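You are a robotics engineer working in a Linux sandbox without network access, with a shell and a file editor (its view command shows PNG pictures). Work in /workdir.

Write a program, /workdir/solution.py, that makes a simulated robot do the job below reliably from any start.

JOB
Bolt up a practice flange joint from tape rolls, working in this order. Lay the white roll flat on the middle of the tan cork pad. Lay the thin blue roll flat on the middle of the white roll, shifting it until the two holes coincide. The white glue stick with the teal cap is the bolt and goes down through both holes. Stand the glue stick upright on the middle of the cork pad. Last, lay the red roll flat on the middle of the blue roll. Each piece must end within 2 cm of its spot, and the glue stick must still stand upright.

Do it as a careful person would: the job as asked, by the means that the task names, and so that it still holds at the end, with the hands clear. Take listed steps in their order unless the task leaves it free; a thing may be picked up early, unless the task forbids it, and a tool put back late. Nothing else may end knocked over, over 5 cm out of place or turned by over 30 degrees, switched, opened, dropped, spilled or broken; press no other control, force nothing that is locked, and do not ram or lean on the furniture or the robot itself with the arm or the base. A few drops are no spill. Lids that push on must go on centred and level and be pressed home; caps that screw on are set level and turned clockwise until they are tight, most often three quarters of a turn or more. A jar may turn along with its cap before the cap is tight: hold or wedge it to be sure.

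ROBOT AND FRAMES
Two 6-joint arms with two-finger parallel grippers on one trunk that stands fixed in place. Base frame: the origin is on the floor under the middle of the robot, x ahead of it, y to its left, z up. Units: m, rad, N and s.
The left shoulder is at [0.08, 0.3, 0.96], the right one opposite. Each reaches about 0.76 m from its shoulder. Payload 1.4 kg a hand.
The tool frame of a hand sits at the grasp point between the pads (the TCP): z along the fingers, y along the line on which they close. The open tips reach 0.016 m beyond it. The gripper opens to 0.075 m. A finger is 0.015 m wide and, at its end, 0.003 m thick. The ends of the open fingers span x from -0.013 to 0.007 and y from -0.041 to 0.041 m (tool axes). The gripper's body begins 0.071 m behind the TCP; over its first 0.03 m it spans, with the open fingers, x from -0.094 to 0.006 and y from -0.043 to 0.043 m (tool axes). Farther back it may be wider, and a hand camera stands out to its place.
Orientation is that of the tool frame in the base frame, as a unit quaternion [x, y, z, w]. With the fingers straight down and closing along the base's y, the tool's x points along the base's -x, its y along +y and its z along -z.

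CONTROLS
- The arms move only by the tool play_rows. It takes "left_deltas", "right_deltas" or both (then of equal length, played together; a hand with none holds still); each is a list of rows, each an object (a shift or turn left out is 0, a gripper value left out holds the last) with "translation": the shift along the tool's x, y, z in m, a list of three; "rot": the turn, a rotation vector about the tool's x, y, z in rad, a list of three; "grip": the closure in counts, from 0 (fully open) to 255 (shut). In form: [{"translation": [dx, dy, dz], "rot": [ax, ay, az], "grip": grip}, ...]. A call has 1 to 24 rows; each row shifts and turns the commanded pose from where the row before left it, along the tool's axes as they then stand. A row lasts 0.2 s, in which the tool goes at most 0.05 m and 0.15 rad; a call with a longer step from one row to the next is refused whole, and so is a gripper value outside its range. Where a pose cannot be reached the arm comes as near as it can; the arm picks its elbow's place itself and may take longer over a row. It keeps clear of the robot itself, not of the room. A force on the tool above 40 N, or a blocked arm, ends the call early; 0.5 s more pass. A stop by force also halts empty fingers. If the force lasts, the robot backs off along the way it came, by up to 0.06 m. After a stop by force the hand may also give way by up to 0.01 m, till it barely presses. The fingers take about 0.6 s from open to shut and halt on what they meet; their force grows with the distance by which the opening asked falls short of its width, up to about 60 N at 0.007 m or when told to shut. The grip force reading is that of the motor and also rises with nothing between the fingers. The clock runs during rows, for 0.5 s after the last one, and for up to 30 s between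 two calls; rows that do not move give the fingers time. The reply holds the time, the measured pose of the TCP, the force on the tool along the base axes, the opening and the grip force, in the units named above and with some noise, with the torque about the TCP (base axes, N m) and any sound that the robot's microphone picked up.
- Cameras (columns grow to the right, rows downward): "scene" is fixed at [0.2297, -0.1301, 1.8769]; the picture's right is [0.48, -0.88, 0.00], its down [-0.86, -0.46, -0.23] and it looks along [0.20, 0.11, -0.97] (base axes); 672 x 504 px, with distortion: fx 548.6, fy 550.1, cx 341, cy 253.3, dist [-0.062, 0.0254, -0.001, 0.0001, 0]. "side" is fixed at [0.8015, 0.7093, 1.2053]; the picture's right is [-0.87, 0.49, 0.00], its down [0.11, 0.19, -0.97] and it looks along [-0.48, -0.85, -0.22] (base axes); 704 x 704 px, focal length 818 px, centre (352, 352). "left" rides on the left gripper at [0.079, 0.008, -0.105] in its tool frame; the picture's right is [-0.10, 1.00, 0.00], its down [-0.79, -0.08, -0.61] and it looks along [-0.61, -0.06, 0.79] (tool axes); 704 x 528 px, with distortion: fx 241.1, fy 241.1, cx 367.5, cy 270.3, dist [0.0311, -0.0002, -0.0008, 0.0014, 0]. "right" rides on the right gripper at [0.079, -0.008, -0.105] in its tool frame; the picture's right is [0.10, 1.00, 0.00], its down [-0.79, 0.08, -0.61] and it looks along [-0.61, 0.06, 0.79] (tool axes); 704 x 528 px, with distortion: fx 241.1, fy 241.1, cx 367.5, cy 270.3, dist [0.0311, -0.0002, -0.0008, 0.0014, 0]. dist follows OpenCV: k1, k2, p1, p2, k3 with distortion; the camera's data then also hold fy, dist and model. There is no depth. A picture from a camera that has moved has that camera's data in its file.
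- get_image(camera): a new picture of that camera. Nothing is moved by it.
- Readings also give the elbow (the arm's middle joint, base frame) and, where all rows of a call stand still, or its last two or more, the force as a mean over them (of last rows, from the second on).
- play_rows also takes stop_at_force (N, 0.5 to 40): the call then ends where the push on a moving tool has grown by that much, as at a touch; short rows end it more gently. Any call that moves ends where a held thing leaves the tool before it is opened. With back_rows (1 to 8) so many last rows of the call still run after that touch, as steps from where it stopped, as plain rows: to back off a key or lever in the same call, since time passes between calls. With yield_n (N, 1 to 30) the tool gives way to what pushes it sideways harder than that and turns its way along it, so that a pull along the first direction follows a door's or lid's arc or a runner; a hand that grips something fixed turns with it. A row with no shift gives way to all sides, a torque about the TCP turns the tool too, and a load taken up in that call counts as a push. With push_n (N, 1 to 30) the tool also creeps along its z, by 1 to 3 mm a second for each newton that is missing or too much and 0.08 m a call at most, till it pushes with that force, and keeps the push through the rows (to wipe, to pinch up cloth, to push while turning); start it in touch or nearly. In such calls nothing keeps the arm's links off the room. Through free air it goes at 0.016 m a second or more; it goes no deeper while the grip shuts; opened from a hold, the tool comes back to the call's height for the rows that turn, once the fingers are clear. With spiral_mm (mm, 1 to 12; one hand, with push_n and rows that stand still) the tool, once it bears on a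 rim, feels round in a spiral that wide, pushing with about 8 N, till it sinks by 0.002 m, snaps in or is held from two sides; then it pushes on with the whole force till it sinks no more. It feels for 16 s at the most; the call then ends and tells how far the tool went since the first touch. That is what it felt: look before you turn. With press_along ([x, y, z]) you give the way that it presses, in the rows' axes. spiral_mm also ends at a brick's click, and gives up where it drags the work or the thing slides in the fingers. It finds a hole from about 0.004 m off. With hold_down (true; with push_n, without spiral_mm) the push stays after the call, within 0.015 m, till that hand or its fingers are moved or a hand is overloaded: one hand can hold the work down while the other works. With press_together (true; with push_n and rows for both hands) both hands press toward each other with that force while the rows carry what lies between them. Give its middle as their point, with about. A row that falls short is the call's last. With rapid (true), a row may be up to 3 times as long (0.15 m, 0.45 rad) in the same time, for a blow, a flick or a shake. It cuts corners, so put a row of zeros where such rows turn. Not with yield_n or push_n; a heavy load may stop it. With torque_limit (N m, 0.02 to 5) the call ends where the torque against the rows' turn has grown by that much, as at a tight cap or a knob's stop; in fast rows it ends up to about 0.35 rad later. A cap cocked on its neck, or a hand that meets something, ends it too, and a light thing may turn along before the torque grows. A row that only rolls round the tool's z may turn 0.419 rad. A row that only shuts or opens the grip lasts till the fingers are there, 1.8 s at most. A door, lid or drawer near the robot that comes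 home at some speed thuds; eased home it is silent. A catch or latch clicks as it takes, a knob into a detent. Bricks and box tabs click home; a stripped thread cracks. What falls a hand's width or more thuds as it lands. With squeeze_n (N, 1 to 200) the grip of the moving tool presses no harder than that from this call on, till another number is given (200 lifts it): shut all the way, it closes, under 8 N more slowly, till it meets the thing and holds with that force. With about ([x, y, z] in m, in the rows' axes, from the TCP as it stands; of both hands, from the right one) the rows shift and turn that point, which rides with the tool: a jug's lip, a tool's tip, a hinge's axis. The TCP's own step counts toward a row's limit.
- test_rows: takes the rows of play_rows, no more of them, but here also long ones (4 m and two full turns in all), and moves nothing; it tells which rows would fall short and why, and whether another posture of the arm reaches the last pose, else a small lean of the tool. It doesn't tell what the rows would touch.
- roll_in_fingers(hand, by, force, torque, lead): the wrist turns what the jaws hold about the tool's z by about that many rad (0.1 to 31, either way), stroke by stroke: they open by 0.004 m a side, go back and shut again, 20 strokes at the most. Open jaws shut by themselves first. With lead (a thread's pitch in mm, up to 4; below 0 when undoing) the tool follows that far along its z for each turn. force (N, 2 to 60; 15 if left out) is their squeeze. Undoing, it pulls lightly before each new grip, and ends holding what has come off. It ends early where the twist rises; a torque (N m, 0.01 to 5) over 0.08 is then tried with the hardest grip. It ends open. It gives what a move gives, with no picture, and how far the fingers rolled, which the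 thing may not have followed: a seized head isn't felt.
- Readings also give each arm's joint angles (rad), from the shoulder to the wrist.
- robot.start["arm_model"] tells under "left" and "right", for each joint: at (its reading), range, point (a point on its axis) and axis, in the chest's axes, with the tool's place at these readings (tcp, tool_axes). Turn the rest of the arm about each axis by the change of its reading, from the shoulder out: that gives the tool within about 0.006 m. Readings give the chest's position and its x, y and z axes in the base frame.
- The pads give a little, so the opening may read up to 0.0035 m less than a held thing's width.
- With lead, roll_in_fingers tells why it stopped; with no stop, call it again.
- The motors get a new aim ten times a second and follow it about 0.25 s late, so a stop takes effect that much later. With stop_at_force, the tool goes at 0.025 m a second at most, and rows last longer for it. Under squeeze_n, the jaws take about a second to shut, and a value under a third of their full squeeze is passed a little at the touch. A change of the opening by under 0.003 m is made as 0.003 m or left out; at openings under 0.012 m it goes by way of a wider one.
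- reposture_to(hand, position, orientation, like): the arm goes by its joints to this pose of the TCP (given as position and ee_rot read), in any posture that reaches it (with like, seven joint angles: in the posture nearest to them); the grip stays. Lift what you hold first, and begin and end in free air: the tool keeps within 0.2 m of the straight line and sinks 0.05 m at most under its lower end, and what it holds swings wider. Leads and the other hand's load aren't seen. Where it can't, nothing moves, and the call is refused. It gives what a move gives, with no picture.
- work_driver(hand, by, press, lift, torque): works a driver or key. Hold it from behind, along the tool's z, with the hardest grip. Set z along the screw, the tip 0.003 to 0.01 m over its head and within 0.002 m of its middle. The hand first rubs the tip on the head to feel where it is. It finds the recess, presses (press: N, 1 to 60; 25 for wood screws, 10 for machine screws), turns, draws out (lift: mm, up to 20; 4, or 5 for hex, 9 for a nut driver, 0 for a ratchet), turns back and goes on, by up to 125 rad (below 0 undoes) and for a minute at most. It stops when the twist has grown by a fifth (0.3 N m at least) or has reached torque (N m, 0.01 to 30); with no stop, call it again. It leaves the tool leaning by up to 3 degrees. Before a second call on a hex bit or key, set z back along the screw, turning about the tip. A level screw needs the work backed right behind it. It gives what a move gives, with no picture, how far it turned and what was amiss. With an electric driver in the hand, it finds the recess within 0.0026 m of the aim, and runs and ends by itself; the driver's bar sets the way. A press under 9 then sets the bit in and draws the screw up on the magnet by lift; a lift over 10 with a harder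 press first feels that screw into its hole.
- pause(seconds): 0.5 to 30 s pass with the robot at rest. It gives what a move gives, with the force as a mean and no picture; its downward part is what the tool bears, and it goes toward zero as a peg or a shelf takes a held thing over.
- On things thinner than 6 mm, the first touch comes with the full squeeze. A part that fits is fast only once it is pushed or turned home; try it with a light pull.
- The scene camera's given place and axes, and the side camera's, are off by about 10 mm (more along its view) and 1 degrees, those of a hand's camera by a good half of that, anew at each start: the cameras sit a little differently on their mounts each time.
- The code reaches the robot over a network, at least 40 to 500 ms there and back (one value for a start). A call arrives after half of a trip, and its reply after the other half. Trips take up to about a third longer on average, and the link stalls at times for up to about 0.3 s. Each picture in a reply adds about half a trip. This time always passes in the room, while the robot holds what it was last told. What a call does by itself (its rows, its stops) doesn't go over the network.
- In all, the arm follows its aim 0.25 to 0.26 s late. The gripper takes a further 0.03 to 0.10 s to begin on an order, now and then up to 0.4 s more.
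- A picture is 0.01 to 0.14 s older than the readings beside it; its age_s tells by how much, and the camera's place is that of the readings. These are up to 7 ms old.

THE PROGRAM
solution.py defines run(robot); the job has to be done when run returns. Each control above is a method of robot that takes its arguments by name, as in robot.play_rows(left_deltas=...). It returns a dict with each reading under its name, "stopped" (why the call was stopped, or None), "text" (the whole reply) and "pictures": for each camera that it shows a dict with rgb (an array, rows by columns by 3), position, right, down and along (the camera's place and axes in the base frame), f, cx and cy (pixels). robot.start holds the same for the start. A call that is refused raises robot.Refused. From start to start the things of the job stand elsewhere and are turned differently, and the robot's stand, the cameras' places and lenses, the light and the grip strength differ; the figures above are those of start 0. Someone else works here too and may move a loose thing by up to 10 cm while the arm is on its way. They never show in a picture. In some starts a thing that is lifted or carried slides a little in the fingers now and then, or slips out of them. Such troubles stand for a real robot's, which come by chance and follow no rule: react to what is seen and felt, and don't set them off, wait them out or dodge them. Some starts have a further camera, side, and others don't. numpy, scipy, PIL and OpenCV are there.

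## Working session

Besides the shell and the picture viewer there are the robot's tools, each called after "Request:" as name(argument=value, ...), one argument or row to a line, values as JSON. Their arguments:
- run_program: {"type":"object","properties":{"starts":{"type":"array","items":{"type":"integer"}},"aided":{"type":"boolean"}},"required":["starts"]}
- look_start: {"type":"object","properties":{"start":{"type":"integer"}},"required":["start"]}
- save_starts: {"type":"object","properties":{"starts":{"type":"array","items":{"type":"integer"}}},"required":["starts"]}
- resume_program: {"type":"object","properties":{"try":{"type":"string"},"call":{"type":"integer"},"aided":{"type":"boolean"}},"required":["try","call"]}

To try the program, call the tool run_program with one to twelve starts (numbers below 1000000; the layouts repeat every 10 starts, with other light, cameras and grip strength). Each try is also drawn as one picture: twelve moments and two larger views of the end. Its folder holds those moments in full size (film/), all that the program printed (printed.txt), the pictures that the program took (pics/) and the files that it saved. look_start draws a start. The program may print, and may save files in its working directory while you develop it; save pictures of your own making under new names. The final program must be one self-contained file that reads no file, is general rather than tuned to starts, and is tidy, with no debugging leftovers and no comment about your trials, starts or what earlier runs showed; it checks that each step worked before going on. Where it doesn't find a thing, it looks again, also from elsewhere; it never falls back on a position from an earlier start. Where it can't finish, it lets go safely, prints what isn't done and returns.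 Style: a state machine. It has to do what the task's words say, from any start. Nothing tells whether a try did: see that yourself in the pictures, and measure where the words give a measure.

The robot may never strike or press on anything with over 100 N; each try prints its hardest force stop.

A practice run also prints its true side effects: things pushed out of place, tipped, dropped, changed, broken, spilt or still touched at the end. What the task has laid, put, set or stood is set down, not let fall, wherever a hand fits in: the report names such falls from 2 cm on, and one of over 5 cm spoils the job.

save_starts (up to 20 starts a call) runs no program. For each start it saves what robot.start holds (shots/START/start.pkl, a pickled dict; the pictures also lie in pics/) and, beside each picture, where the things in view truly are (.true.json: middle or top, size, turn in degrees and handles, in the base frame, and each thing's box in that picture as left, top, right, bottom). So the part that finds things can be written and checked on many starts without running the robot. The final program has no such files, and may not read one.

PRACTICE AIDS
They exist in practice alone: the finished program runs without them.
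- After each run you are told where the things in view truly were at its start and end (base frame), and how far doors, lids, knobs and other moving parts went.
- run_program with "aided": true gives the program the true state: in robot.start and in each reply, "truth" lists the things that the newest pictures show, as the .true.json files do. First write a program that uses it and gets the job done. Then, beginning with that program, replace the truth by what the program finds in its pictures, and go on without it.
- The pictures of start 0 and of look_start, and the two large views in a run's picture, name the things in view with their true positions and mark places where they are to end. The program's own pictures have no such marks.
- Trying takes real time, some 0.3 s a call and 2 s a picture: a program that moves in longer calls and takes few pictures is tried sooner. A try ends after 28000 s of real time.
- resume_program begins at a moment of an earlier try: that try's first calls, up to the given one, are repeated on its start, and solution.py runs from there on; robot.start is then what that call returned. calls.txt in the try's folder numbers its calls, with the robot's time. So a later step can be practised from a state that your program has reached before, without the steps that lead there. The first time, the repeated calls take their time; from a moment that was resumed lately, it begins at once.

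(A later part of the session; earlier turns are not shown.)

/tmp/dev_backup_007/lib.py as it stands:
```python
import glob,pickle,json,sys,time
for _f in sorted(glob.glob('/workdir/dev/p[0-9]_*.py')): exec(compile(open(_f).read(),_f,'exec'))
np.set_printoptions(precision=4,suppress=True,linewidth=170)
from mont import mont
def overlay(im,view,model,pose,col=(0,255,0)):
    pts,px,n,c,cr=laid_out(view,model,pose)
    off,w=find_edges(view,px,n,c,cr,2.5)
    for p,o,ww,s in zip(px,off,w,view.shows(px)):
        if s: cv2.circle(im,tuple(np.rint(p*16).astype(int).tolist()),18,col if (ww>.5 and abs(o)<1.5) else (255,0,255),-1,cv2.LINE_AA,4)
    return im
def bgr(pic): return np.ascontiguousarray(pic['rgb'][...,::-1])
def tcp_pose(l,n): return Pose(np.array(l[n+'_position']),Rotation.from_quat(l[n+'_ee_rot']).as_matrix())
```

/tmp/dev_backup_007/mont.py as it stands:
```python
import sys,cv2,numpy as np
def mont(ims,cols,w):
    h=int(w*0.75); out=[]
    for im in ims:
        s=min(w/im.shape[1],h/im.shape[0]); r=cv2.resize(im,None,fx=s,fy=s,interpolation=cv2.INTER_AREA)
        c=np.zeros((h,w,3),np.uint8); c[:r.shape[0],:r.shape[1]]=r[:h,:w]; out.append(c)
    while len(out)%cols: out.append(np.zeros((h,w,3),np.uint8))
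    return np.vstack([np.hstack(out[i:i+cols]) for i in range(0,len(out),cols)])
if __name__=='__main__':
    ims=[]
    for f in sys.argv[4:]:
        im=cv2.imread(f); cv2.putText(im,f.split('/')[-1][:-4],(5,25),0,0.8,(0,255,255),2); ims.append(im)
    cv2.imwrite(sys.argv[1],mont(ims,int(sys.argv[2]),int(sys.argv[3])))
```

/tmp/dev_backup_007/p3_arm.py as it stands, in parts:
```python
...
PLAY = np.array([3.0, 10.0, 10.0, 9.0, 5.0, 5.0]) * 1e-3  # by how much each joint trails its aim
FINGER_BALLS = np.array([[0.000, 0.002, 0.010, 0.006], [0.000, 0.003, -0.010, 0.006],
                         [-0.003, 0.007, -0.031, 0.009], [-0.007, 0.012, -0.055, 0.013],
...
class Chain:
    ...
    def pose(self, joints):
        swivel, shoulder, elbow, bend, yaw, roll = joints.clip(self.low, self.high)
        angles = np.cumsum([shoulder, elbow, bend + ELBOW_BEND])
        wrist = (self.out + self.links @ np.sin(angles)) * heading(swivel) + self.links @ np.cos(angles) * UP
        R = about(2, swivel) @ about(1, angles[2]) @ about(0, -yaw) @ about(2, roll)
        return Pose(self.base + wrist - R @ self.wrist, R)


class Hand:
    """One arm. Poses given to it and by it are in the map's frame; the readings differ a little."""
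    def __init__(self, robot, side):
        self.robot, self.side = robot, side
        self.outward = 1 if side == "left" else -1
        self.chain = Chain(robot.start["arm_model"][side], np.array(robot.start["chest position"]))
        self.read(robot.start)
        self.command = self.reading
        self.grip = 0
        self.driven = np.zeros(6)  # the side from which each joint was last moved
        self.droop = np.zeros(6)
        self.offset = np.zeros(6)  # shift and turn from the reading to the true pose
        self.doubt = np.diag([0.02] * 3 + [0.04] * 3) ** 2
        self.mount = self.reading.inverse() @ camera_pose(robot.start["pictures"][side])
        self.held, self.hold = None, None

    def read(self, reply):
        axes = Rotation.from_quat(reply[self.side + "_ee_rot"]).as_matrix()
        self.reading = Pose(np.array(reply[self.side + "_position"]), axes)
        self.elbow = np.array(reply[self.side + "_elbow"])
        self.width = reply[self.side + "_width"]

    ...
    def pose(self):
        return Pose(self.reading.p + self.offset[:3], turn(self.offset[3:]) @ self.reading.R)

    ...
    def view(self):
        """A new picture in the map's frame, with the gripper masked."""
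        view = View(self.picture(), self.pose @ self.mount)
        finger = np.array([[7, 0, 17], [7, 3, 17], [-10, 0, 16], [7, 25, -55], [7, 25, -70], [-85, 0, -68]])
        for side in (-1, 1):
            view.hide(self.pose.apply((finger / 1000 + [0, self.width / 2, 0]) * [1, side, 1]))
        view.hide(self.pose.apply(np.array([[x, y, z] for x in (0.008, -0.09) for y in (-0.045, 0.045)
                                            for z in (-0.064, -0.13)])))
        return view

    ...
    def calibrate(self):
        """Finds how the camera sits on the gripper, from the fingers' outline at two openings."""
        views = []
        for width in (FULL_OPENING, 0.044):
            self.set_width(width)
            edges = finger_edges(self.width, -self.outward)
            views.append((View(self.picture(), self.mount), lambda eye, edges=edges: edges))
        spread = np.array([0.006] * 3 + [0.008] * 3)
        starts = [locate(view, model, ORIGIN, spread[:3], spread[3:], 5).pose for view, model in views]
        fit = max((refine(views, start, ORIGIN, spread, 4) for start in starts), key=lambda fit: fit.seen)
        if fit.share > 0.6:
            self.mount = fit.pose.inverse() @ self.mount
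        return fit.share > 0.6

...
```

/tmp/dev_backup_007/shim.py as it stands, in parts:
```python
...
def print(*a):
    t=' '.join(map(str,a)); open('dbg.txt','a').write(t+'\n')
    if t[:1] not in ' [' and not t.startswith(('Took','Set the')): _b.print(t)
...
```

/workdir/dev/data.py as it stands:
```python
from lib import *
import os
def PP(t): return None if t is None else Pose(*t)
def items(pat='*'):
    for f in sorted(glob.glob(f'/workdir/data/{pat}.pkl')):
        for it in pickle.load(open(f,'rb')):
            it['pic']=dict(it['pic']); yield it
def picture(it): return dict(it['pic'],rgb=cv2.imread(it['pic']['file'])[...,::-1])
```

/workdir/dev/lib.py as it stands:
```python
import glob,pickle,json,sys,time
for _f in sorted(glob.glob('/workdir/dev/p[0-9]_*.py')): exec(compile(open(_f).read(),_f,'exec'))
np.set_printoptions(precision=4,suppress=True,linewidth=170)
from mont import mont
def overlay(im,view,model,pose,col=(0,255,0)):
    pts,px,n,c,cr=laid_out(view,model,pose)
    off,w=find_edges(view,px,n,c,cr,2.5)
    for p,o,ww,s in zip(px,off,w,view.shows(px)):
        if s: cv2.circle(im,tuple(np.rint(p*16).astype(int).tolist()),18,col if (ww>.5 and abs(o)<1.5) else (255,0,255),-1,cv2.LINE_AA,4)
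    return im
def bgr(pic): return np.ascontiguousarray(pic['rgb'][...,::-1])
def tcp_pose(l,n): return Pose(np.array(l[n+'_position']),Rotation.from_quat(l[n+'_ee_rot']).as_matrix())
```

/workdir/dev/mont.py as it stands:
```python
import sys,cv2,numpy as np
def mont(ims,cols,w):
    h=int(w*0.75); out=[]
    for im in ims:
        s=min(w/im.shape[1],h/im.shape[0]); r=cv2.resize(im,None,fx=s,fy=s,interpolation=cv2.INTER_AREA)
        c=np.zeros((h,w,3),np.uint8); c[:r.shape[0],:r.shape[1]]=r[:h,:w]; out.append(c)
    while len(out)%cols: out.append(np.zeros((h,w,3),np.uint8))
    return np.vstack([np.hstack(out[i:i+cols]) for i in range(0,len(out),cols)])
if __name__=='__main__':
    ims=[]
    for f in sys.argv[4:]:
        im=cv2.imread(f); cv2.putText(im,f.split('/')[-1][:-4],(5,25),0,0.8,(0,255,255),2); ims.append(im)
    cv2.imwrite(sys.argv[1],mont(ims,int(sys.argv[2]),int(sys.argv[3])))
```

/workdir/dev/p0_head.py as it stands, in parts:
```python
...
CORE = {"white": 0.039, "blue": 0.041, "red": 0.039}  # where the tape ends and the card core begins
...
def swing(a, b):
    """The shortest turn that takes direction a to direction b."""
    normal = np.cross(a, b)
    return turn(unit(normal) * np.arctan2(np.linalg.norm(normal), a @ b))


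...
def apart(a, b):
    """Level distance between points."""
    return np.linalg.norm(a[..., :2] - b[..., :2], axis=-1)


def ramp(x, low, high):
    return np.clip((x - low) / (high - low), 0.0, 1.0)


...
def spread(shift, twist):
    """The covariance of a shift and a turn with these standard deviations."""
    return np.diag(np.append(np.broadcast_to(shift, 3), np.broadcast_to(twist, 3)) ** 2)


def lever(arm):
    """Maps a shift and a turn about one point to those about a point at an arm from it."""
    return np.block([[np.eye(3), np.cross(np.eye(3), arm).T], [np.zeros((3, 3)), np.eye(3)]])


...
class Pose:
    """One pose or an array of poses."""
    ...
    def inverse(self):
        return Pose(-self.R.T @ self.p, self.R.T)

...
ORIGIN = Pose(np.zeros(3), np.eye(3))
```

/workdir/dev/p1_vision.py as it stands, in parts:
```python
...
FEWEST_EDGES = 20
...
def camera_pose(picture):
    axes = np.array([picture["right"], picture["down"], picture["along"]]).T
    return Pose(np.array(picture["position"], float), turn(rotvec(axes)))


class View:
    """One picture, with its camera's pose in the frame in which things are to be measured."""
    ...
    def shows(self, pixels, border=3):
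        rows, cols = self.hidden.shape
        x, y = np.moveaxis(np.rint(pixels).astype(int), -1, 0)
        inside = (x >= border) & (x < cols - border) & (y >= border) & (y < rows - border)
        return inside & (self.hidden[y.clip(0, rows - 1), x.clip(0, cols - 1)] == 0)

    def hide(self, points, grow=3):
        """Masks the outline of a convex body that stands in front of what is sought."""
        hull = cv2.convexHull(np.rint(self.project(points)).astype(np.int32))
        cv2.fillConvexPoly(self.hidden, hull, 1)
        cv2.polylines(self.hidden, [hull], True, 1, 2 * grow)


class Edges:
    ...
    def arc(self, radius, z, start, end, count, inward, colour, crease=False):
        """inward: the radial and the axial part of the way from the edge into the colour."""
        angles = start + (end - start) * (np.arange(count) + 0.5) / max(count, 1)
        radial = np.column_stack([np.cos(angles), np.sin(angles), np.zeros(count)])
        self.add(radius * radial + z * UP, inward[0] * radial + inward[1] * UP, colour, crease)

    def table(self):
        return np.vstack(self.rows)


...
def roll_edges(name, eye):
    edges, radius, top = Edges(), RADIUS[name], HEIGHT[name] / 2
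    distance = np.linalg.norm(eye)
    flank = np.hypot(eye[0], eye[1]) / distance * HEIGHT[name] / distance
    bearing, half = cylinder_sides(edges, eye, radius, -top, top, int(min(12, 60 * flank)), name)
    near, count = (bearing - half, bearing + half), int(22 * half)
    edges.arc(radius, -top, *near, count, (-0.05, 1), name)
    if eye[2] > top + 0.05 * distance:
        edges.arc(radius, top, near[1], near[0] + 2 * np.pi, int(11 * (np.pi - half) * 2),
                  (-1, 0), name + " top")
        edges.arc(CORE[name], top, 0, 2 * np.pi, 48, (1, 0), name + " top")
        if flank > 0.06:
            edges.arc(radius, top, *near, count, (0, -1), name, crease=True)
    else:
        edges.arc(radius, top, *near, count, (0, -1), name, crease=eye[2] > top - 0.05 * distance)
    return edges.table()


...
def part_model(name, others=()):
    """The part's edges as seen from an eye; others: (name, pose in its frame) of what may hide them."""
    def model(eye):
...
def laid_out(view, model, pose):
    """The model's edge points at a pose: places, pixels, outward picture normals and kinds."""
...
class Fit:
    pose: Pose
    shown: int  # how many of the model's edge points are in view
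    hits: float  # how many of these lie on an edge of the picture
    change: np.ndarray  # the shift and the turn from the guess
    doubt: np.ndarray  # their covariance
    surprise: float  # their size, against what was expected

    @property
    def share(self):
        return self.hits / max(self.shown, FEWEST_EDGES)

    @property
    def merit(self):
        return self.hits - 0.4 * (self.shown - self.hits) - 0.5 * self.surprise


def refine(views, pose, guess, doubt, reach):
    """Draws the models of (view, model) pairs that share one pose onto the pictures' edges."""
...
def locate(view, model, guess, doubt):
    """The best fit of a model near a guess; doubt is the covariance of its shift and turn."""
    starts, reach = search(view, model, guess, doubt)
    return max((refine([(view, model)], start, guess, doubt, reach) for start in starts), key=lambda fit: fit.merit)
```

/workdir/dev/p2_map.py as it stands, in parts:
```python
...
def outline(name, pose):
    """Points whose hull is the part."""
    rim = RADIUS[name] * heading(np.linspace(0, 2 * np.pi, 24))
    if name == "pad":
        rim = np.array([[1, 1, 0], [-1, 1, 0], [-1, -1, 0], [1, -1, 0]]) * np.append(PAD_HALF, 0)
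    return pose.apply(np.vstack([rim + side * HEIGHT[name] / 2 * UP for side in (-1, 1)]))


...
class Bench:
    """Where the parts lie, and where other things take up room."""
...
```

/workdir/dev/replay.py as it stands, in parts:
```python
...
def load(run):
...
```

```bash
cd /workdir/dev; python - <<'E'
s=open('p3_arm.py').read()
s=s.replace('''        self.doubt = np.diag([0.02] * 3 + [0.04] * 3) ** 2
        self.mount = self.reading.inverse() @ camera_pose(robot.start["pictures"][side])
''','''        self.doubt = spread(0.018, 0.04)
        self.mount = self.given_mount = self.reading.inverse() @ camera_pose(robot.start["pictures"][side])
''')
s=s.replace('''        """A new picture in the map's frame, with the gripper masked."""
        view = View(self.picture(), self.pose @ self.mount)
''','''        """A new picture in the map's frame, with the gripper masked."""
        picture = self.picture()
        self.reading = camera_pose(picture) @ self.given_mount.inverse()
        self.doubt += spread(0.001, 0.006)
        view = View(picture, self.pose @ self.mount)
''')
a=s.index('        spread = np.array([0.006]')
s=s[:a]+'''        doubt = spread(0.006, 0.008)
        starts = [locate(view, model, ORIGIN, doubt).pose for view, model in views]
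        fit = max((refine(views, start, ORIGIN, doubt, 4) for start in starts), key=lambda fit: fit.hits)
        if fit.share > 0.6:
            self.mount = fit.pose.inverse() @ self.mount
        return fit.share > 0.6

    def sight(self, view, model, known):
        """Fits a mapped part in this hand's picture and, if it is there, corrects the offset by it."""
        slope = -lever(known.p - self.pose.p)
        doubt = slope @ self.doubt @ slope.T + MAP_DOUBT
        view.camera = self.pose @ self.mount
        fit = locate(view, model, known, doubt)
        if fit.clear:
            seen = self.pose.inverse() @ fit.pose
            gain = self.doubt @ slope.T @ np.linalg.inv(doubt)
            self.offset += gain @ fit.change
            self.doubt -= gain @ (doubt - fit.doubt) @ gain.T
            fit.pose = self.pose @ seen
        return fit

    def look(self, view, bench, target=None):
        """Sights the mapped parts that are in view, the target last; returns the target's fit."""
        if self.held:
            view.hide(outline(self.held, self.pose @ self.hold))
        models = {name: bench.model(name, pose) for name, pose in bench.parts.items()}
        shown = {name: view.shows(laid_out(view, models[name], pose)[1]).sum() for name, pose in bench.parts.items()}
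        for name in sorted(models, key=lambda name: -shown[name])[:3]:
            if name != target and shown[name] > 2 * FEWEST_EDGES:
                self.sight(view, models[name], bench.parts[name])
        return target and self.sight(view, models[target], bench.parts[target])

    def check_hold(self, view):
        """Measures how the held part sits in the fingers."""
        expected = self.pose @ self.hold
        slope = lever(expected.p - self.pose.p)
        fits = [locate(view, part_model(self.held), expected, slope @ spread(shift, twist) @ slope.T)
                for shift, twist in ((0.003, 0.04), (0.007, 0.15))]
        fit = max(fits, key=lambda fit: fit.merit)
        if fit.clear:
            self.hold = self.pose.inverse() @ Pose(fit.pose.p, swing(expected.axis, fit.pose.axis) @ expected.R)
        return fit

    def forget_some(self):
        """The offset changes with the arm's posture and load."""
        self.doubt += spread(0.004, 0.018)


'''
s=s.replace('''FINGER_BALLS =''','''MAP_DOUBT = spread([0.0025, 0.0025, 0.0012], [0.008, 0.008, 0.02])
FINGER_BALLS =''',1)
open('p3_arm.py','w').write(s)
s=open('p1_vision.py').read()
s=s.replace('''    @property
    def merit(self):''','''    @property
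    def clear(self):
        return self.share > 0.55 and self.surprise < 40

    @property
    def merit(self):''')
open('p1_vision.py','w').write(s)
E
cat > t_hand.py <<'E'
from data import *
from replay import load
class R: pass
def setup(it,starts={}):
    if it['run'] not in starts: starts[it['run']]=pickle.load(open('/workdir/'+it['run']+'/log.pkl','rb'))['start']
    r=R(); r.start=starts[it['run']]; h=Hand(r,it['side']); pic=picture(it); h.picture=lambda:pic
    h.reading=PP(it['reading']); h.offset=it['offset'].copy(); h.doubt=it['doubt'].copy(); h.mount=PP(it['mount']); h.width=it['width']; h.held=it['held']; h.hold=PP(it['hold'])
    b=Bench(); b.parts={k:PP(p) for k,p in it['parts'].items()}
    return h,b,pic
mm=lambda v:np.rint(v*1e3).astype(int)
def fs(f): return f'{f.share:.2f}/{f.shown} s{f.surprise:.0f}'+('' if f.clear else ' **')
if __name__=='__main__':
  os.system('rm -rf /tmp/ov; mkdir -p /tmp/ov')
  for it in items(sys.argv[1] if len(sys.argv)>1 else '*'):
    if len(sys.argv)>2 and str(it['call']) not in sys.argv[2:]: continue
    h,b,pic=setup(it); t0=time.time(); v=h.view(); im=v.rgb[...,::-1].clip(0,255).astype(np.uint8).copy(); out=[]; o0=h.offset.copy()
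    names=[s['name'] for s in it['sights']]
    if h.held:
        f=h.check_hold(v); out.append(f'H {h.held} {fs(f)}'); overlay(im,v,part_model(h.held),f.pose)
    tgt=[n for n in names if n!=h.held]; tgt=tgt[0] if len(tgt)==1 else None
    def sight(view,model,known):
        f=Hand.sight(h,view,model,known); n=[k for k,p in b.parts.items() if p is known][0]; view.camera=h.pose@h.mount
        out.append(f"{'T ' if n==tgt else ''}{n} {fs(f)}"+(f' {mm(f.pose.p-known.p)}' if n==tgt else '')); overlay(im,view,model,f.pose); return f
    h.sight=sight; h.look(v,b,tgt)
    tag=f"{it['run'][5:8]}_{it['run'].split('start')[1]}_{it['call']}"
    print(tag,' | '.join(out),'do',mm(h.offset[:3]-o0[:3]),np.degrees(h.offset[3:]-o0[3:]).round(1),f'{time.time()-t0:.1f}s',flush=True)
    cv2.imwrite(f'/tmp/ov/{tag}.jpg',im)
E
export OMP_NUM_THREADS=1 OPENBLAS_NUM_THREADS=1; python t_hand.py '007_start[1259]'
```

```text
007_1_11 white 0.94/159 s0 | red 0.77/148 s0 | blue 0.70/97 s0 do [-3 -8  3] [-0.  -0.5  0.9] 0.7s
007_1_18 white 0.94/154 s1 | blue 0.79/120 s2 | red 0.80/95 s0 do [  8 -13  -3] [-2.9  0.8  2.5] 0.8s
007_1_23 red 0.73/143 s0 | blue 0.68/122 s0 | T white 0.93/167 s1 [-1  0  0] do [ 3 -1 -2] [-0.5 -0.2  0. ] 0.8s
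007_1_25 red 0.74/143 s0 | blue 0.69/122 s0 | T white 0.89/167 s0 [-1  0  0] do [0 0 0] [-0.1 -0.2  0. ] 0.9s
007_1_27 pad 0.87/96 s1 | stick 0.74/76 s1 | T white 0.84/72 s0 [0 0 0] do [0 0 1] [-0.1 -0.   0.4] 0.5s
007_1_34 red 0.83/143 s0 | blue 0.72/122 s0 | T white 0.95/167 s0 [-1  0  0] do [-1  0  2] [-0.2 -0.3 -0. ] 0.8s
007_1_36 red 0.82/144 s0 | blue 0.73/122 s0 | T white 0.93/167 s1 [ 0 -1  0] do [-1  1  1] [-0.1 -0.1  0.4] 0.8s
007_1_38 pad 0.92/90 s1 | stick 0.77/76 s0 | T white 0.78/72 s0 [ 0 -1  0] do [-1  1  1] [-0.2  0.1  0.9] 0.6s
007_1_45 red 0.83/143 s0 | blue 0.71/122 s0 | T white 0.95/167 s1 [-1  0  0] do [ 0 -1  1] [-0.3 -0.1 -0. ] 0.8s
007_1_47 red 0.82/143 s0 | blue 0.72/122 s0 | T white 0.94/167 s0 [ 0 -1  0] do [-1  0  0] [-0.2 -0.1  0.1] 0.8s
007_1_50 blue 0.70/122 s0 | pad 0.92/90 s1 | stick 0.80/76 s0 | T white 0.78/73 s0 [0 0 0] do [0 0 0] [-0.2 -0.1  0.5] 0.7s
007_1_57 red 0.85/143 s0 | blue 0.74/122 s0 | T white 0.94/167 s0 [-1  0  0] do [-1  0  1] [-0.2 -0.1  0. ] 0.7s
007_1_59 red 0.82/143 s0 | blue 0.75/122 s0 | T white 0.96/167 s0 [ 0 -1  0] do [-1  0  1] [-0.2 -0.1  0.2] 0.8s
007_1_61 pad 0.91/91 s1 | stick 0.75/76 s1 | T white 0.79/72 s0 [0 0 0] do [0 0 1] [-0.2  0.1  0.5] 0.6s
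007_1_68 red 0.83/143 s0 | blue 0.73/122 s0 | T white 0.90/167 s1 [-1  0  0] do [-1  0  1] [-0.2 -0.1  0. ] 0.8s
007_1_70 red 0.84/143 s0 | blue 0.73/122 s0 | T white 0.96/167 s0 [0 0 0] do [0 0 1] [-0.1 -0.2  0. ] 0.7s
007_1_72 pad 0.92/91 s1 | stick 0.76/76 s0 | T white 0.82/72 s0 [0 0 0] do [0 1 1] [-0.2  0.   0.6] 1.0s
007_2_11 white 0.94/156 s2 | red 0.74/105 s0 | blue 0.59/122 s2 do [-19  23   3] [ 0.5  0.4 -2.5] 0.8s
007_2_18 white 0.94/158 s6 | blue 0.87/120 s0 | red 0.91/141 s0 do [-21  26  16] [ 0.2 -4.8  0.3] 1.0s
007_2_23 blue 0.87/130 s0 | red 0.82/100 s0 | T white 0.89/167 s1 [1 1 0] do [-3  0 -1] [-0.5 -0.2 -0.5] 0.8s
007_2_25 blue 0.90/128 s0 | red 0.88/100 s0 | T white 0.91/168 s0 [1 0 0] do [0 1 1] [-0.1 -0.1 -0.4] 1.3s
007_2_27 blue 0.65/109 s0 | pad 0.95/96 s0 | T white 0.83/148 s0 [1 0 0] do [0 1 1] [-0.1  0.  -0.3] 0.9s
007_2_31 H white 0.80/131 s2 | blue 0.76/104 s0 | pad 0.97/96 s0 do [0 0 0] [-0.1  0.  -0.2] 1.1s
007_2_35 H white 0.80/129 s0 | blue 0.96/155 s1 | red 0.90/94 s1 | stick 0.94/76 s0 | T pad 0.98/45 s0 [0 0 0] do [ 0  4 -2] [ 0.6  0.4 -0.4] 2.3s
007_2_37 H white 0.81/130 s0 | blue 0.95/155 s1 | red 0.89/98 s1 | stick 0.92/76 s0 | T pad 1.00/45 s0 [1 0 0] do [0 3 1] [ 0.5  0.4 -0.2] 1.8s
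007_2_40 H white 0.85/129 s0 | blue 0.81/152 s0 | red 0.68/94 s1 | stick 0.90/70 s0 do [1 1 0] [ 0.2  0.5 -0.1] 1.6s
007_2_51 white 0.78/132 s0 | pad 0.82/50 s0 | T blue 0.64/158 s4 [ 1 -1 -1] do [-6  1  2] [ 1.  -0.4  0.9] 1.5s
007_2_53 white 0.74/131 s1 | pad 0.86/50 s0 | T blue 0.62/158 s0 [1 0 0] do [-2 -2  1] [ 0.2 -0.1 -0.2] 1.2s
007_2_58 white 0.72/64 s0 | T blue 0.97/68 s0 [ 1 -1  0] do [0 0 0] [ 0.1 -0.   0.2] 0.5s
007_2_66 H blue 0.89/54 s1 | white 0.81/55 s0 do [0 0 0] [ 0.2 -0.1 -0.2] 0.7s
007_2_69 H blue 0.95/54 s0 | T white 0.84/109 s0 [0 0 0] do [-1 -1 -2] [-0.  -0.2 -0.1] 0.6s
007_2_72 H blue 0.97/54 s0 | T white 0.74/65 s1 [0 0 1] do [-1  0 -1] [-0.  -0.1 -0. ] 0.6s
007_2_84 blue 0.59/153 s0 | red 0.52/95 s0 ** | T stick 0.88/77 s0 [0 1 0] do [2 1 1] [-0.1  0.3 -0. ] 1.4s
007_2_86 blue 0.62/153 s0 | red 0.62/91 s1 | T stick 0.85/77 s0 [0 0 0] do [0 0 0] [-0.   0.5  0.1] 1.3s
007_2_88 blue 1.00/57 s0 | white 0.88/53 s0 | T stick 0.76/86 s0 [0 0 0] do [0 0 1] [-0.1  0.2  0. ] 0.6s
007_2_92 H stick 0.79/69 s0 | red 0.55/102 s0 | blue 0.94/50 s0 | white 0.85/46 s1 do [0 0 0] [ 0.  -0.1  0.7] 1.0s
007_2_96 H stick 0.81/70 s0 | red 0.93/65 s1 | T blue 0.90/50 s0 [0 0 0] do [ 0  0 -3] [0.7 0.4 0.9] 1.0s
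007_2_103 H stick 0.84/70 s0 | red 0.93/69 s0 | T blue 0.89/51 s0 [0 0 0] do [-1 -3 -2] [0.8 0.1 0.6] 1.4s
007_2_111 H stick 0.80/70 s0 | red 0.91/66 s0 | T blue 0.92/50 s0 [0 0 0] do [ 0 -1 -1] [0.7 0.2 0.8] 0.8s
007_2_120 H stick 0.82/70 s0 | red 0.89/66 s0 | T blue 0.93/48 s0 [0 0 0] do [ 1 -1 -2] [0.8 0.3 0.9] 0.9s
007_2_127 H stick 0.86/70 s0 | red 0.90/70 s0 | T blue 0.91/47 s1 [0 0 0] do [-1 -3 -1] [0.9 0.2 0.6] 0.8s
007_5_11 white 0.89/158 s3 | blue 0.66/122 s2 | red 0.71/128 s1 do [-12   3  13] [ 3.  -4.2 -1.6] 1.5s
007_5_18 white 0.92/150 s2 | red 0.86/156 s0 | blue 0.88/120 s0 do [-13   0  -7] [-1.9  2.2 -1.1] 0.9s
007_5_23 red 0.89/130 s1 | blue 0.88/85 s0 | T white 0.93/166 s0 [0 0 0] do [-6  0  1] [-0.1  0.5 -0.8] 0.9s
007_5_25 red 0.87/121 s0 | blue 0.76/81 s0 | T white 0.91/166 s0 [0 0 0] do [-1  0  0] [ 0.1  0.1 -0.8] 0.9s
007_5_29 red 0.64/100 s0 | blue 0.61/67 s0 | T white 0.94/142 s1 [ 1 -2  1] do [-1  1  0] [-0.1 -0.1 -0.3] 0.7s
007_5_33 H white 0.96/122 s0 | blue 0.70/67 s0 | pad 1.00/48 s0 do [0 0 0] [-0.2  0.  -0.2] 0.9s
007_5_36 H white 0.95/122 s0 | red 0.97/162 s1 | stick 0.95/76 s2 | T pad 0.98/48 s1 [-1  1  0] do [ 2 -2  0] [-1.3 -0.4 -0.8] 2.3s
007_5_38 H white 0.94/122 s0 | red 0.94/162 s1 | stick 0.94/76 s1 | T pad 1.00/48 s1 [-1  1  0] do [-1  0  1] [-0.9 -0.3 -0.7] 1.1s
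007_5_43 H white 0.89/122 s0 | red 0.79/164 s1 | stick 0.89/76 s1 do [-2  0  0] [-0.6 -0.3 -0.6] 0.9s
007_5_53 red 0.69/142 s0 | white 0.96/123 s1 | T blue 0.84/156 s0 [1 0 0] do [-6 -7 -1] [ 0.5 -0.7  0.3] 0.8s
007_5_55 red 0.65/141 s0 | white 0.93/123 s1 | T blue 0.86/155 s0 [0 1 0] do [-1 -2 -1] [ 0.3 -0.3 -0.4] 0.8s
007_5_58 white 0.86/43 s0 | T blue 0.69/146 s0 [0 0 0] do [-1  0 -1] [ 0.1 -0.2 -0.2] 0.5s
007_5_65 red 0.58/144 s0 | white 0.95/114 s1 | T blue 0.84/155 s0 [0 0 0] do [ 0  1 -1] [ 0.  -0.4 -0.2] 0.7s
007_5_67 red 0.63/142 s0 | white 0.95/119 s1 | T blue 0.84/155 s0 [0 0 0] do [0 1 0] [-0.1 -0.4 -0.2] 0.7s
007_5_72 white 0.85/43 s0 | T blue 0.70/146 s0 [0 1 0] do [-1  0 -1] [ 0.  -0.1 -0.2] 0.5s
007_5_75 H blue 0.71/128 s0 | red 0.52/145 s1 ** | white 0.92/100 s0 do [-1  0  0] [ 0.1 -0.1 -0.3] 0.9s
007_5_78 H blue 0.74/129 s2 | T white 0.78/85 s2 [0 1 0] do [ 0 -3 -1] [-1.1 -0.8 -0.2] 0.8s
007_5_85 H blue 0.76/129 s0 | T white 0.85/85 s1 [0 0 0] do [-2 -5 -1] [-1.3 -1.4 -0.1] 0.8s
007_5_92 H blue 0.76/129 s2 | T white 0.96/92 s1 [0 0 0] do [-1 -2  0] [-1.5 -1.8  0.1] 0.7s
007_5_94 H blue 0.76/128 s0 | T white 0.93/88 s0 [0 1 0] do [-1 -2  0] [-0.1 -0.2  0.3] 0.7s
007_5_96 H blue 0.75/128 s0 | T white 0.88/89 s0 [0 1 0] do [ 0 -1  0] [-0.  -0.   0.3] 0.6s
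007_5_98 H blue 0.74/126 s2 | T white 0.88/75 s1 [0 0 0] do [ 0  0 -1] [ 0.  -0.1  0.1] 0.6s
007_5_107 red 0.56/156 s25 | T stick 0.60/86 s9 [-2  0 -1] do [ 1 10  1] [  4.4   1.6 -18.2] 0.5s
007_5_109 red 0.37/116 s2 ** | T stick 0.94/86 s0 [ 0 -1  0] do [0 1 0] [0.2 0.3 0.1] 0.5s
007_5_114 red 0.55/130 s3 ** | T stick 0.82/86 s0 [0 0 0] do [ 0 -1  1] [0.1 0.  0.5] 0.5s
007_5_120 H stick 0.80/69 s0 | red 0.38/156 s7 ** do [0 0 0] [0. 0. 0.] 0.6s
007_5_129 red 0.91/133 s1 | blue 0.85/73 s1 | white 0.61/44 s0 do [ 3  4 -3] [0.3 1.3 0.7] 0.6s
007_5_132 red 0.93/158 s1 do [-3 -1  1] [1.1 0.7 0.8] 0.2s
007_5_136 red 0.89/128 s0 | blue 0.80/123 s1 | white 0.74/84 s1 do [ 6  5 -2] [-0.8  0.1 -0.2] 0.5s
007_5_139 blue 0.90/122 s0 | red 0.85/114 s0 | white 0.84/72 s0 do [-2  1  0] [0.8 0.2 0.1] 0.6s
007_5_143 blue 0.74/154 s0 | red 0.66/134 s1 | white 0.70/89 s0 do [ 3 -1  1] [-1.5 -1.   0.2] 0.6s
007_5_146 red 0.94/156 s0 | blue 0.91/154 s0 | white 0.73/81 s0 do [-2  1  4] [-0.8 -0.1 -0.5] 0.6s
007_5_150 red 0.89/133 s1 | blue 0.82/73 s0 | white 0.65/42 s0 do [ 5  6 -4] [-0.   1.6  0.6] 0.7s
007_5_153 red 0.94/156 s1 do [-7 -2  6] [1.8 1.5 0.5] 0.3s
007_9_11 white 0.93/156 s1 | red 0.86/143 s0 | blue 0.87/120 s0 do [ -8 -19   5] [-1.9 -1.  -0.4] 0.7s
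007_9_18 white 0.96/158 s2 | blue 0.94/120 s0 | pad 0.95/96 s0 do [ -3 -20   3] [ 0.7 -0.4 -2. ] 0.7s
007_9_23 red 0.78/140 s1 | blue 0.79/80 s1 | T white 0.91/166 s2 [1 0 0] do [-5  0  0] [ 0.3 -0.  -0.1] 0.8s
007_9_25 red 0.73/137 s0 | blue 0.77/73 s0 | T white 0.90/166 s0 [0 0 0] do [ 0 -1  0] [-0.1 -0.2 -0.3] 0.7s
007_9_30 T white 0.79/69 s0 [0 0 0] do [ 0  0 -1] [-0.  -0.1 -0. ] 0.2s
007_9_37 H white 0.81/61 s1 | blue 0.71/79 s0 do [0 0 0] [-0.2  0.  -0. ] 0.6s
007_9_40 H white 0.79/61 s0 | red 0.97/162 s0 | blue 0.91/39 s1 | T pad 1.00/36 s0 [0 0 0] do [ 0  0 -1] [-0.5 -0.   0.1] 1.0s
007_9_47 H white 0.85/61 s0 | red 0.97/162 s3 | T pad 0.97/34 s2 [-1  0  0] do [11  0 -6] [-0.2  0.7 -0. ] 0.7s
007_9_54 H white 0.70/62 s0 | red 0.97/162 s1 | blue 0.98/39 s1 | T pad 0.97/38 s0 [-1  0  0] do [11  3 -6] [-0.2  0.7 -0.1] 0.9s
007_9_58 H white 0.73/62 s0 | red 0.98/162 s1 | blue 0.97/45 s1 | T pad 0.97/40 s0 [-1  0  0] do [ 7 -1 -1] [0.4 0.7 0.1] 0.9s
007_9_63 H white 0.80/62 s0 | red 0.93/76 s2 do [ 2 -1 -2] [0.8 0.7 0.4] 0.4s
007_9_73 red 0.81/162 s1 | blue 0.80/48 s0 | T white 0.93/166 s1 [-1  1  0] do [ 7 -3 -2] [ 1.1  0.6 -0.1] 0.6s
007_9_76 red 0.80/162 s0 | blue 0.84/59 s0 | T white 0.93/166 s0 [-1  0  0] do [1 0 0] [0.1 0.  0.4] 0.7s
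007_9_81 red 0.97/78 s0 | T white 0.90/68 s0 [-1  0  0] do [0 1 0] [-0.  -0.   0.6] 0.4s
007_9_85 H white 0.71/58 s1 | red 0.91/164 s1 | pad 0.96/45 s0 do [ 1  1 -1] [0.  0.1 1.2] 0.7s
007_9_88 H white 0.72/58 s0 | red 0.98/162 s0 | blue 0.98/47 s0 | T pad 0.96/54 s0 [0 0 0] do [ 2 -1  0] [-0.2  0.1  0.8] 1.0s
007_9_90 H white 0.80/58 s0 | red 0.96/76 s0 do [0 0 0] [0.  0.  0.6] 0.5s
```

```bash
cd /workdir/dev; python mont.py ../m.png 3 660 /tmp/ov/007_2_53.jpg /tmp/ov/007_2_84.jpg /tmp/ov/007_5_107.jpg /tmp/ov/007_5_72.jpg /tmp/ov/007_9_54.jpg /tmp/ov/007_1_23.jpg
```

```text
(no output)
```

View /workdir/m.png

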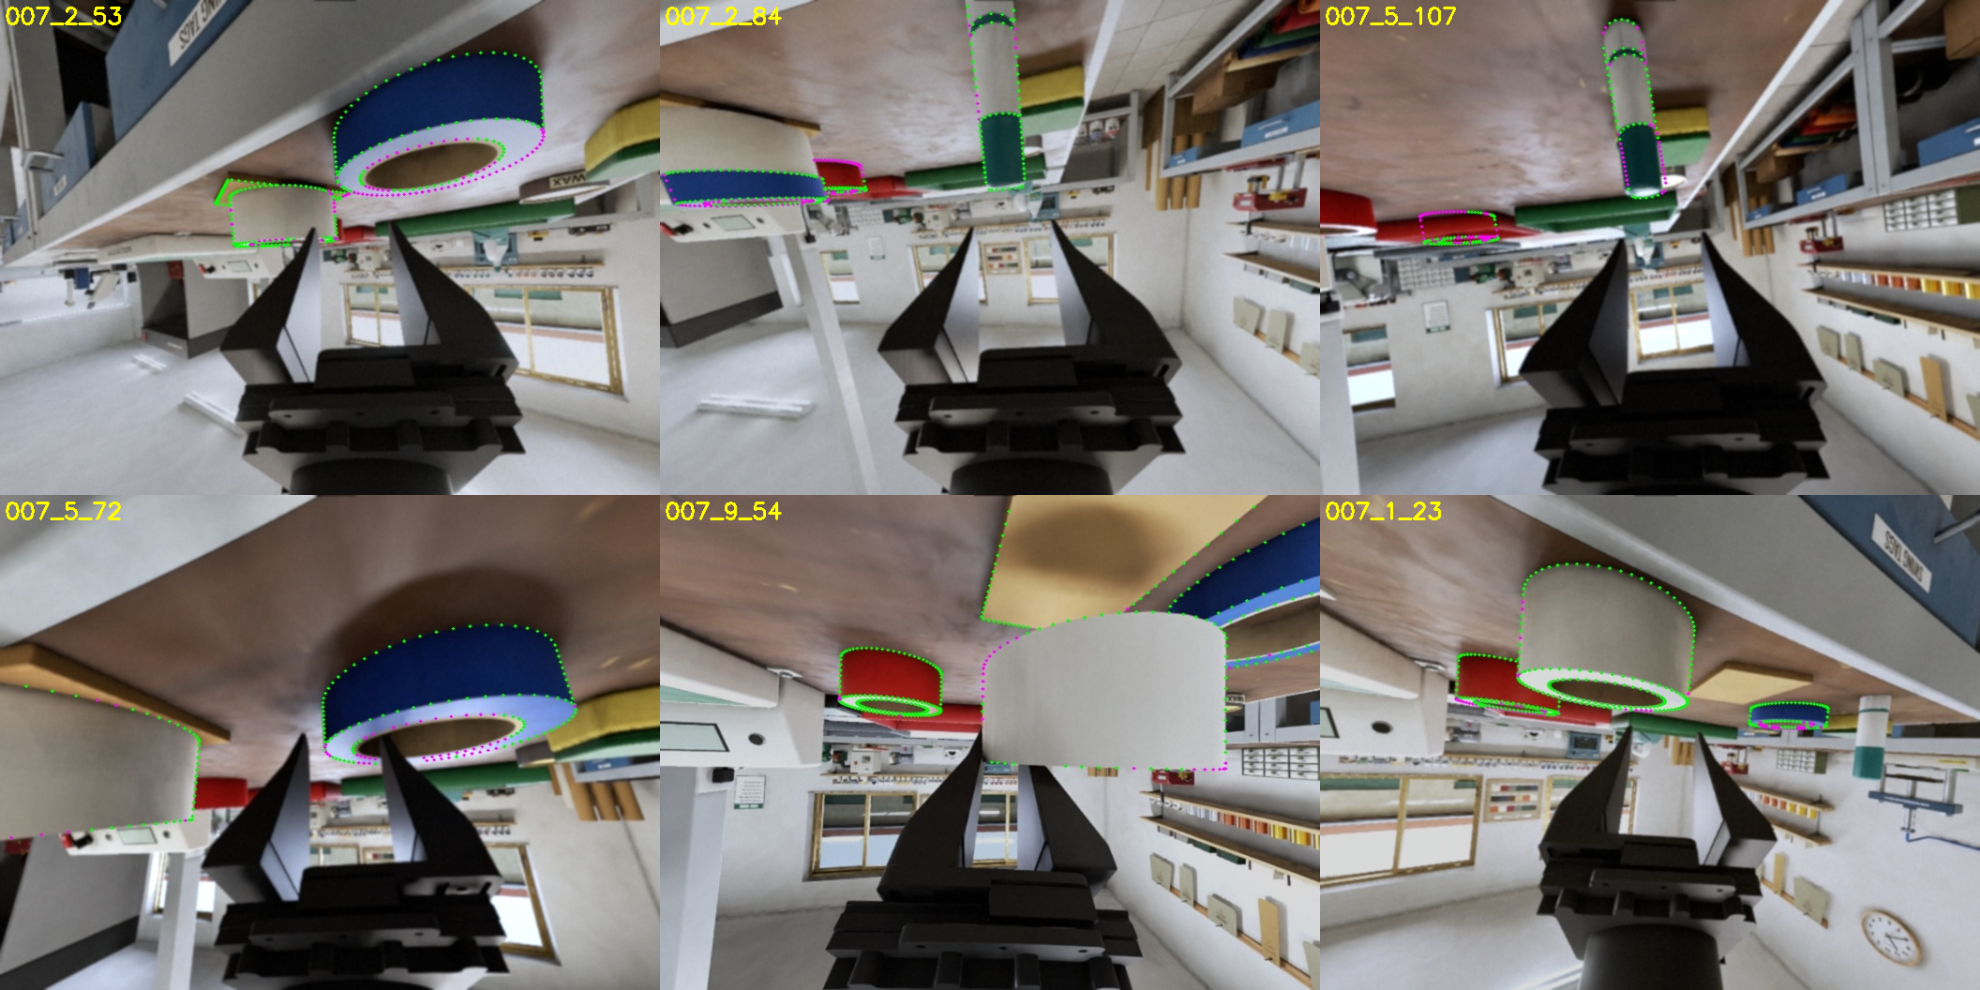

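```bash
cd /workdir/dev; python - <<'E'
s=open('p1_vision.py').read()
a=s.index('    if eye[2] > top + 0.05 * distance:'); b=s.index('    return edges.table()',a)
s=s[:a]+'''    face = ramp((eye[2] - top) / distance, 0.05, 0.4)  # how open the top face lies to the eye
    edges.arc(radius, top, near[1], near[0] + 2 * np.pi, int(22 * (np.pi - half) * face), (-1, 0), name + " top")
    edges.arc(CORE[name], top, 0, 2 * np.pi, int(44 * face), (1, 0), name + " top")
    if flank > 0.06 or face < 0.5:
        edges.arc(radius, top, *near, count, (0, -1), name, crease=eye[2] > top - 0.05 * distance)
    else:
        edges.arc(radius, top, *near, count, (-1, 0), name + " top", crease=True)
'''+s[b:]
s=s.replace('''    if flank > 0.06 or face < 0.5:
        edges.arc(radius, top, *near, count, (0, -1), name, crease=eye[2] > top - 0.05 * distance)
    else:
        edges.arc(radius, top, *near, count, (-1, 0), name + " top", crease=True)
''','''    if flank > 0.06:
        edges.arc(radius, top, *near, count, (0, -1), name, crease=eye[2] > top - 0.05 * distance)
''')
s=s.replace('''    @property
    def clear(self):
        return self.share > 0.55 and self.surprise < 40
''','''    @property
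    def clear(self):
        return self.share > 0.55 + 0.008 * self.surprise
''')
open('p1_vision.py','w').write(s)
s=open('p3_arm.py').read()
a=s.index('        shown = {name'); b=s.index('    def check_hold')
s=s[:a]+'''        size = {name: view.shows(laid_out(view, models[name], pose)[1]).sum() / apart(pose.p, view.camera.p)
                for name, pose in bench.parts.items()}
        for name in sorted(models, key=size.get, reverse=True)[:3]:
            fit = self.sight(view, models[name], bench.parts[name])
            if fit.clear:
                view.camera = self.pose @ self.mount
        return target and self.sight(view, models[target], bench.parts[target])

'''+s[b:]
s=s.replace('''            fit = self.sight(view, models[name], bench.parts[name])
            if fit.clear:
                view.camera = self.pose @ self.mount
''','''            self.sight(view, models[name], bench.parts[name])
''')
open('p3_arm.py','w').write(s)
E
cat > e8.py <<'E'
from t_hand import *
import lib
res={}
for it in items():
    if 'blue' not in it['parts']: continue
    h,b,pic=setup(it); v=h.view()
    if h.held: v.hide(outline(h.held,h.pose@h.hold))
    k=b.parts['blue']
    if apart(k.p,v.camera.p)>0.3 or v.camera.p[2]-k.p[2]<0.04: continue
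    o=h.offset.copy(); d=h.doubt.copy(); row=[]
    base=v.colour.copy()
    for core,tan in((.041,0),(.0395,0),(.0382,0),(.0382,1)):
        lib.CORE['blue']=core; v.colour=base.copy()
        if tan: v.colour[5]=np.maximum(v.colour[5],0.7*v.colour[8]*ramp(v.rgb.max(-1),90,130))
        h.offset=o.copy(); h.doubt=d.copy(); f=h.sight(v,b.model('blue',k),k); row.append(f.share)
    if f.shown>30: res[it['run'],it['call']]=row
A=np.array(list(res.values())); print(len(A)); print(np.percentile(A,[0,5,25,50,90],axis=0))
E
export OMP_NUM_THREADS=1 OPENBLAS_NUM_THREADS=1; python e8.py
```

```text
67
[[0.5993 0.5729 0.4727 0.5864]
 [0.7018 0.5897 0.5218 0.6488]
 [0.8199 0.6755 0.8356 0.8289]
 [0.8862 0.7943 0.8981 0.9047]
 [0.9602 0.9135 0.9562 0.9505]]
```

```bash
cd /workdir/dev; export OMP_NUM_THREADS=1 OPENBLAS_NUM_THREADS=1; (python t_hand.py '007_start[1-5]' > /tmp/a.txt & python t_hand.py '00[67]_start[06-9]' > /tmp/b.txt; wait); cat /tmp/a.txt /tmp/b.txt > /tmp/c.txt; wc -l /tmp/c.txt; python - <<'E'
import re
for l in open('/tmp/c.txt'):
    T=re.findall(r'(T|H) (\w+) ([\d.]+)/(\d+) s(\d+)',l); do=re.findall(r'do \[(.*?)\] \[(.*?)\]',l)[0]
    big=max(abs(float(x)) for x in do[1].split())>2 and int(l.split()[0].split('_')[2])>20
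    if any(float(t[2])<0.7 or int(t[4])>6 for t in T) or big: print(l.strip())
E
```

```text
256 /tmp/c.txt
007_2_51 T blue 0.69/127 s2 [1 0 0] | white 0.80/75 s0 | pad 0.83/50 s0 | T blue 0.67/127 s0 [0 0 0] do [-7  1  3] [ 1.2 -0.2  0.7] 0.7s
007_2_53 T blue 0.63/125 s1 [1 1 0] | white 0.79/73 s0 | pad 0.87/50 s0 | T blue 0.65/125 s0 [1 0 0] do [-2 -3  1] [ 0.3  0.1 -0.1] 0.8s
007_3_65 T blue 0.60/137 s4 [-1  0  0] | stick 0.74/22 s1 | white 0.87/52 s0 | T blue 0.60/137 s0 [-1  0  0] do [19  9 -7] [ 0.3  0.9 -2.1] 0.7s
007_3_68 T blue 0.61/130 s0 [0 0 0] | stick 0.65/51 s3 | white 0.74/54 s1 | T blue 0.60/129 s0 [0 0 0] do [ 1  0 -2] [ 0.3 -0.4 -0.7] 0.9s
006_0_23 T white 0.11/147 s14 ** [-25  15 -11] | pad 0.97/96 s0 | red 0.72/109 s0 | T white 0.10/158 s0 ** [ 1 -1  0] do [ 2 -1 -1] [-0.5  0.1 -0.1] 1.0s
006_0_96 H stick 0.26/67 s0 ** | T blue 0.94/82 s0 [1 0 0] | white 0.86/73 s0 | pad 0.97/36 s0 | T blue 0.93/83 s0 [1 0 0] do [-1  0  0] [ 0.  -0.  -0.4] 1.0s
007_6_23 T white 0.19/143 s12 ** [18  3 19] | blue 0.93/128 s0 | pad 1.00/39 s0 | T white 0.07/157 s1 ** [ 1 -3  2] do [ 0 -1  1] [-0.3  0.6  0.6] 1.0s
007_6_100 H stick 0.24/65 s1 ** | white 0.71/67 s0 | T blue 0.94/68 s1 [ 0  0 -1] | pad 0.90/32 s0 | T blue 0.95/68 s0 [0 0 0] do [0 0 0] [ 0.1 -0.1  0.3] 0.8s
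007_7_67 H blue 1.01/58 s0 | T white 0.76/95 s9 [-1 -2  0] | pad 0.97/33 s0 | red 0.00/0 s0 ** | T white 0.77/95 s1 [-1 -1  0] do [ 6 10 -4] [ 2.4 -1.  -0.3] 0.7s
007_7_84 T stick 0.77/86 s2 [0 1 0] | blue 0.91/76 s1 | white 0.95/72 s0 | T stick 0.77/86 s0 [0 0 0] do [ 0 -5  0] [-2.2  0.2  0.7] 0.8s
007_7_94 H stick 0.86/70 s0 | T blue 0.94/95 s5 [-1 -1  0] | white 0.29/21 s0 ** | red 0.95/43 s0 | T blue 0.94/95 s0 [ 0 -1  0] do [ 5  5 -3] [2.3 0.  0.2] 1.3s
007_7_99 H stick 0.23/64 s1 ** | T blue 1.00/64 s1 [1 0 0] | white 0.81/60 s1 | pad 0.70/14 s0 | T blue 1.00/64 s0 [0 0 0] do [-1 -1 -1] [ 0.2 -0.1  0.2] 0.8s
007_8_100 H stick 0.09/68 s0 ** | T blue 0.98/64 s0 [1 0 0] | white 0.86/57 s0 | pad 0.96/29 s0 | T blue 0.98/64 s0 [1 0 0] do [-1  0  1] [ 0.1  0.1 -0.7] 0.9s
```

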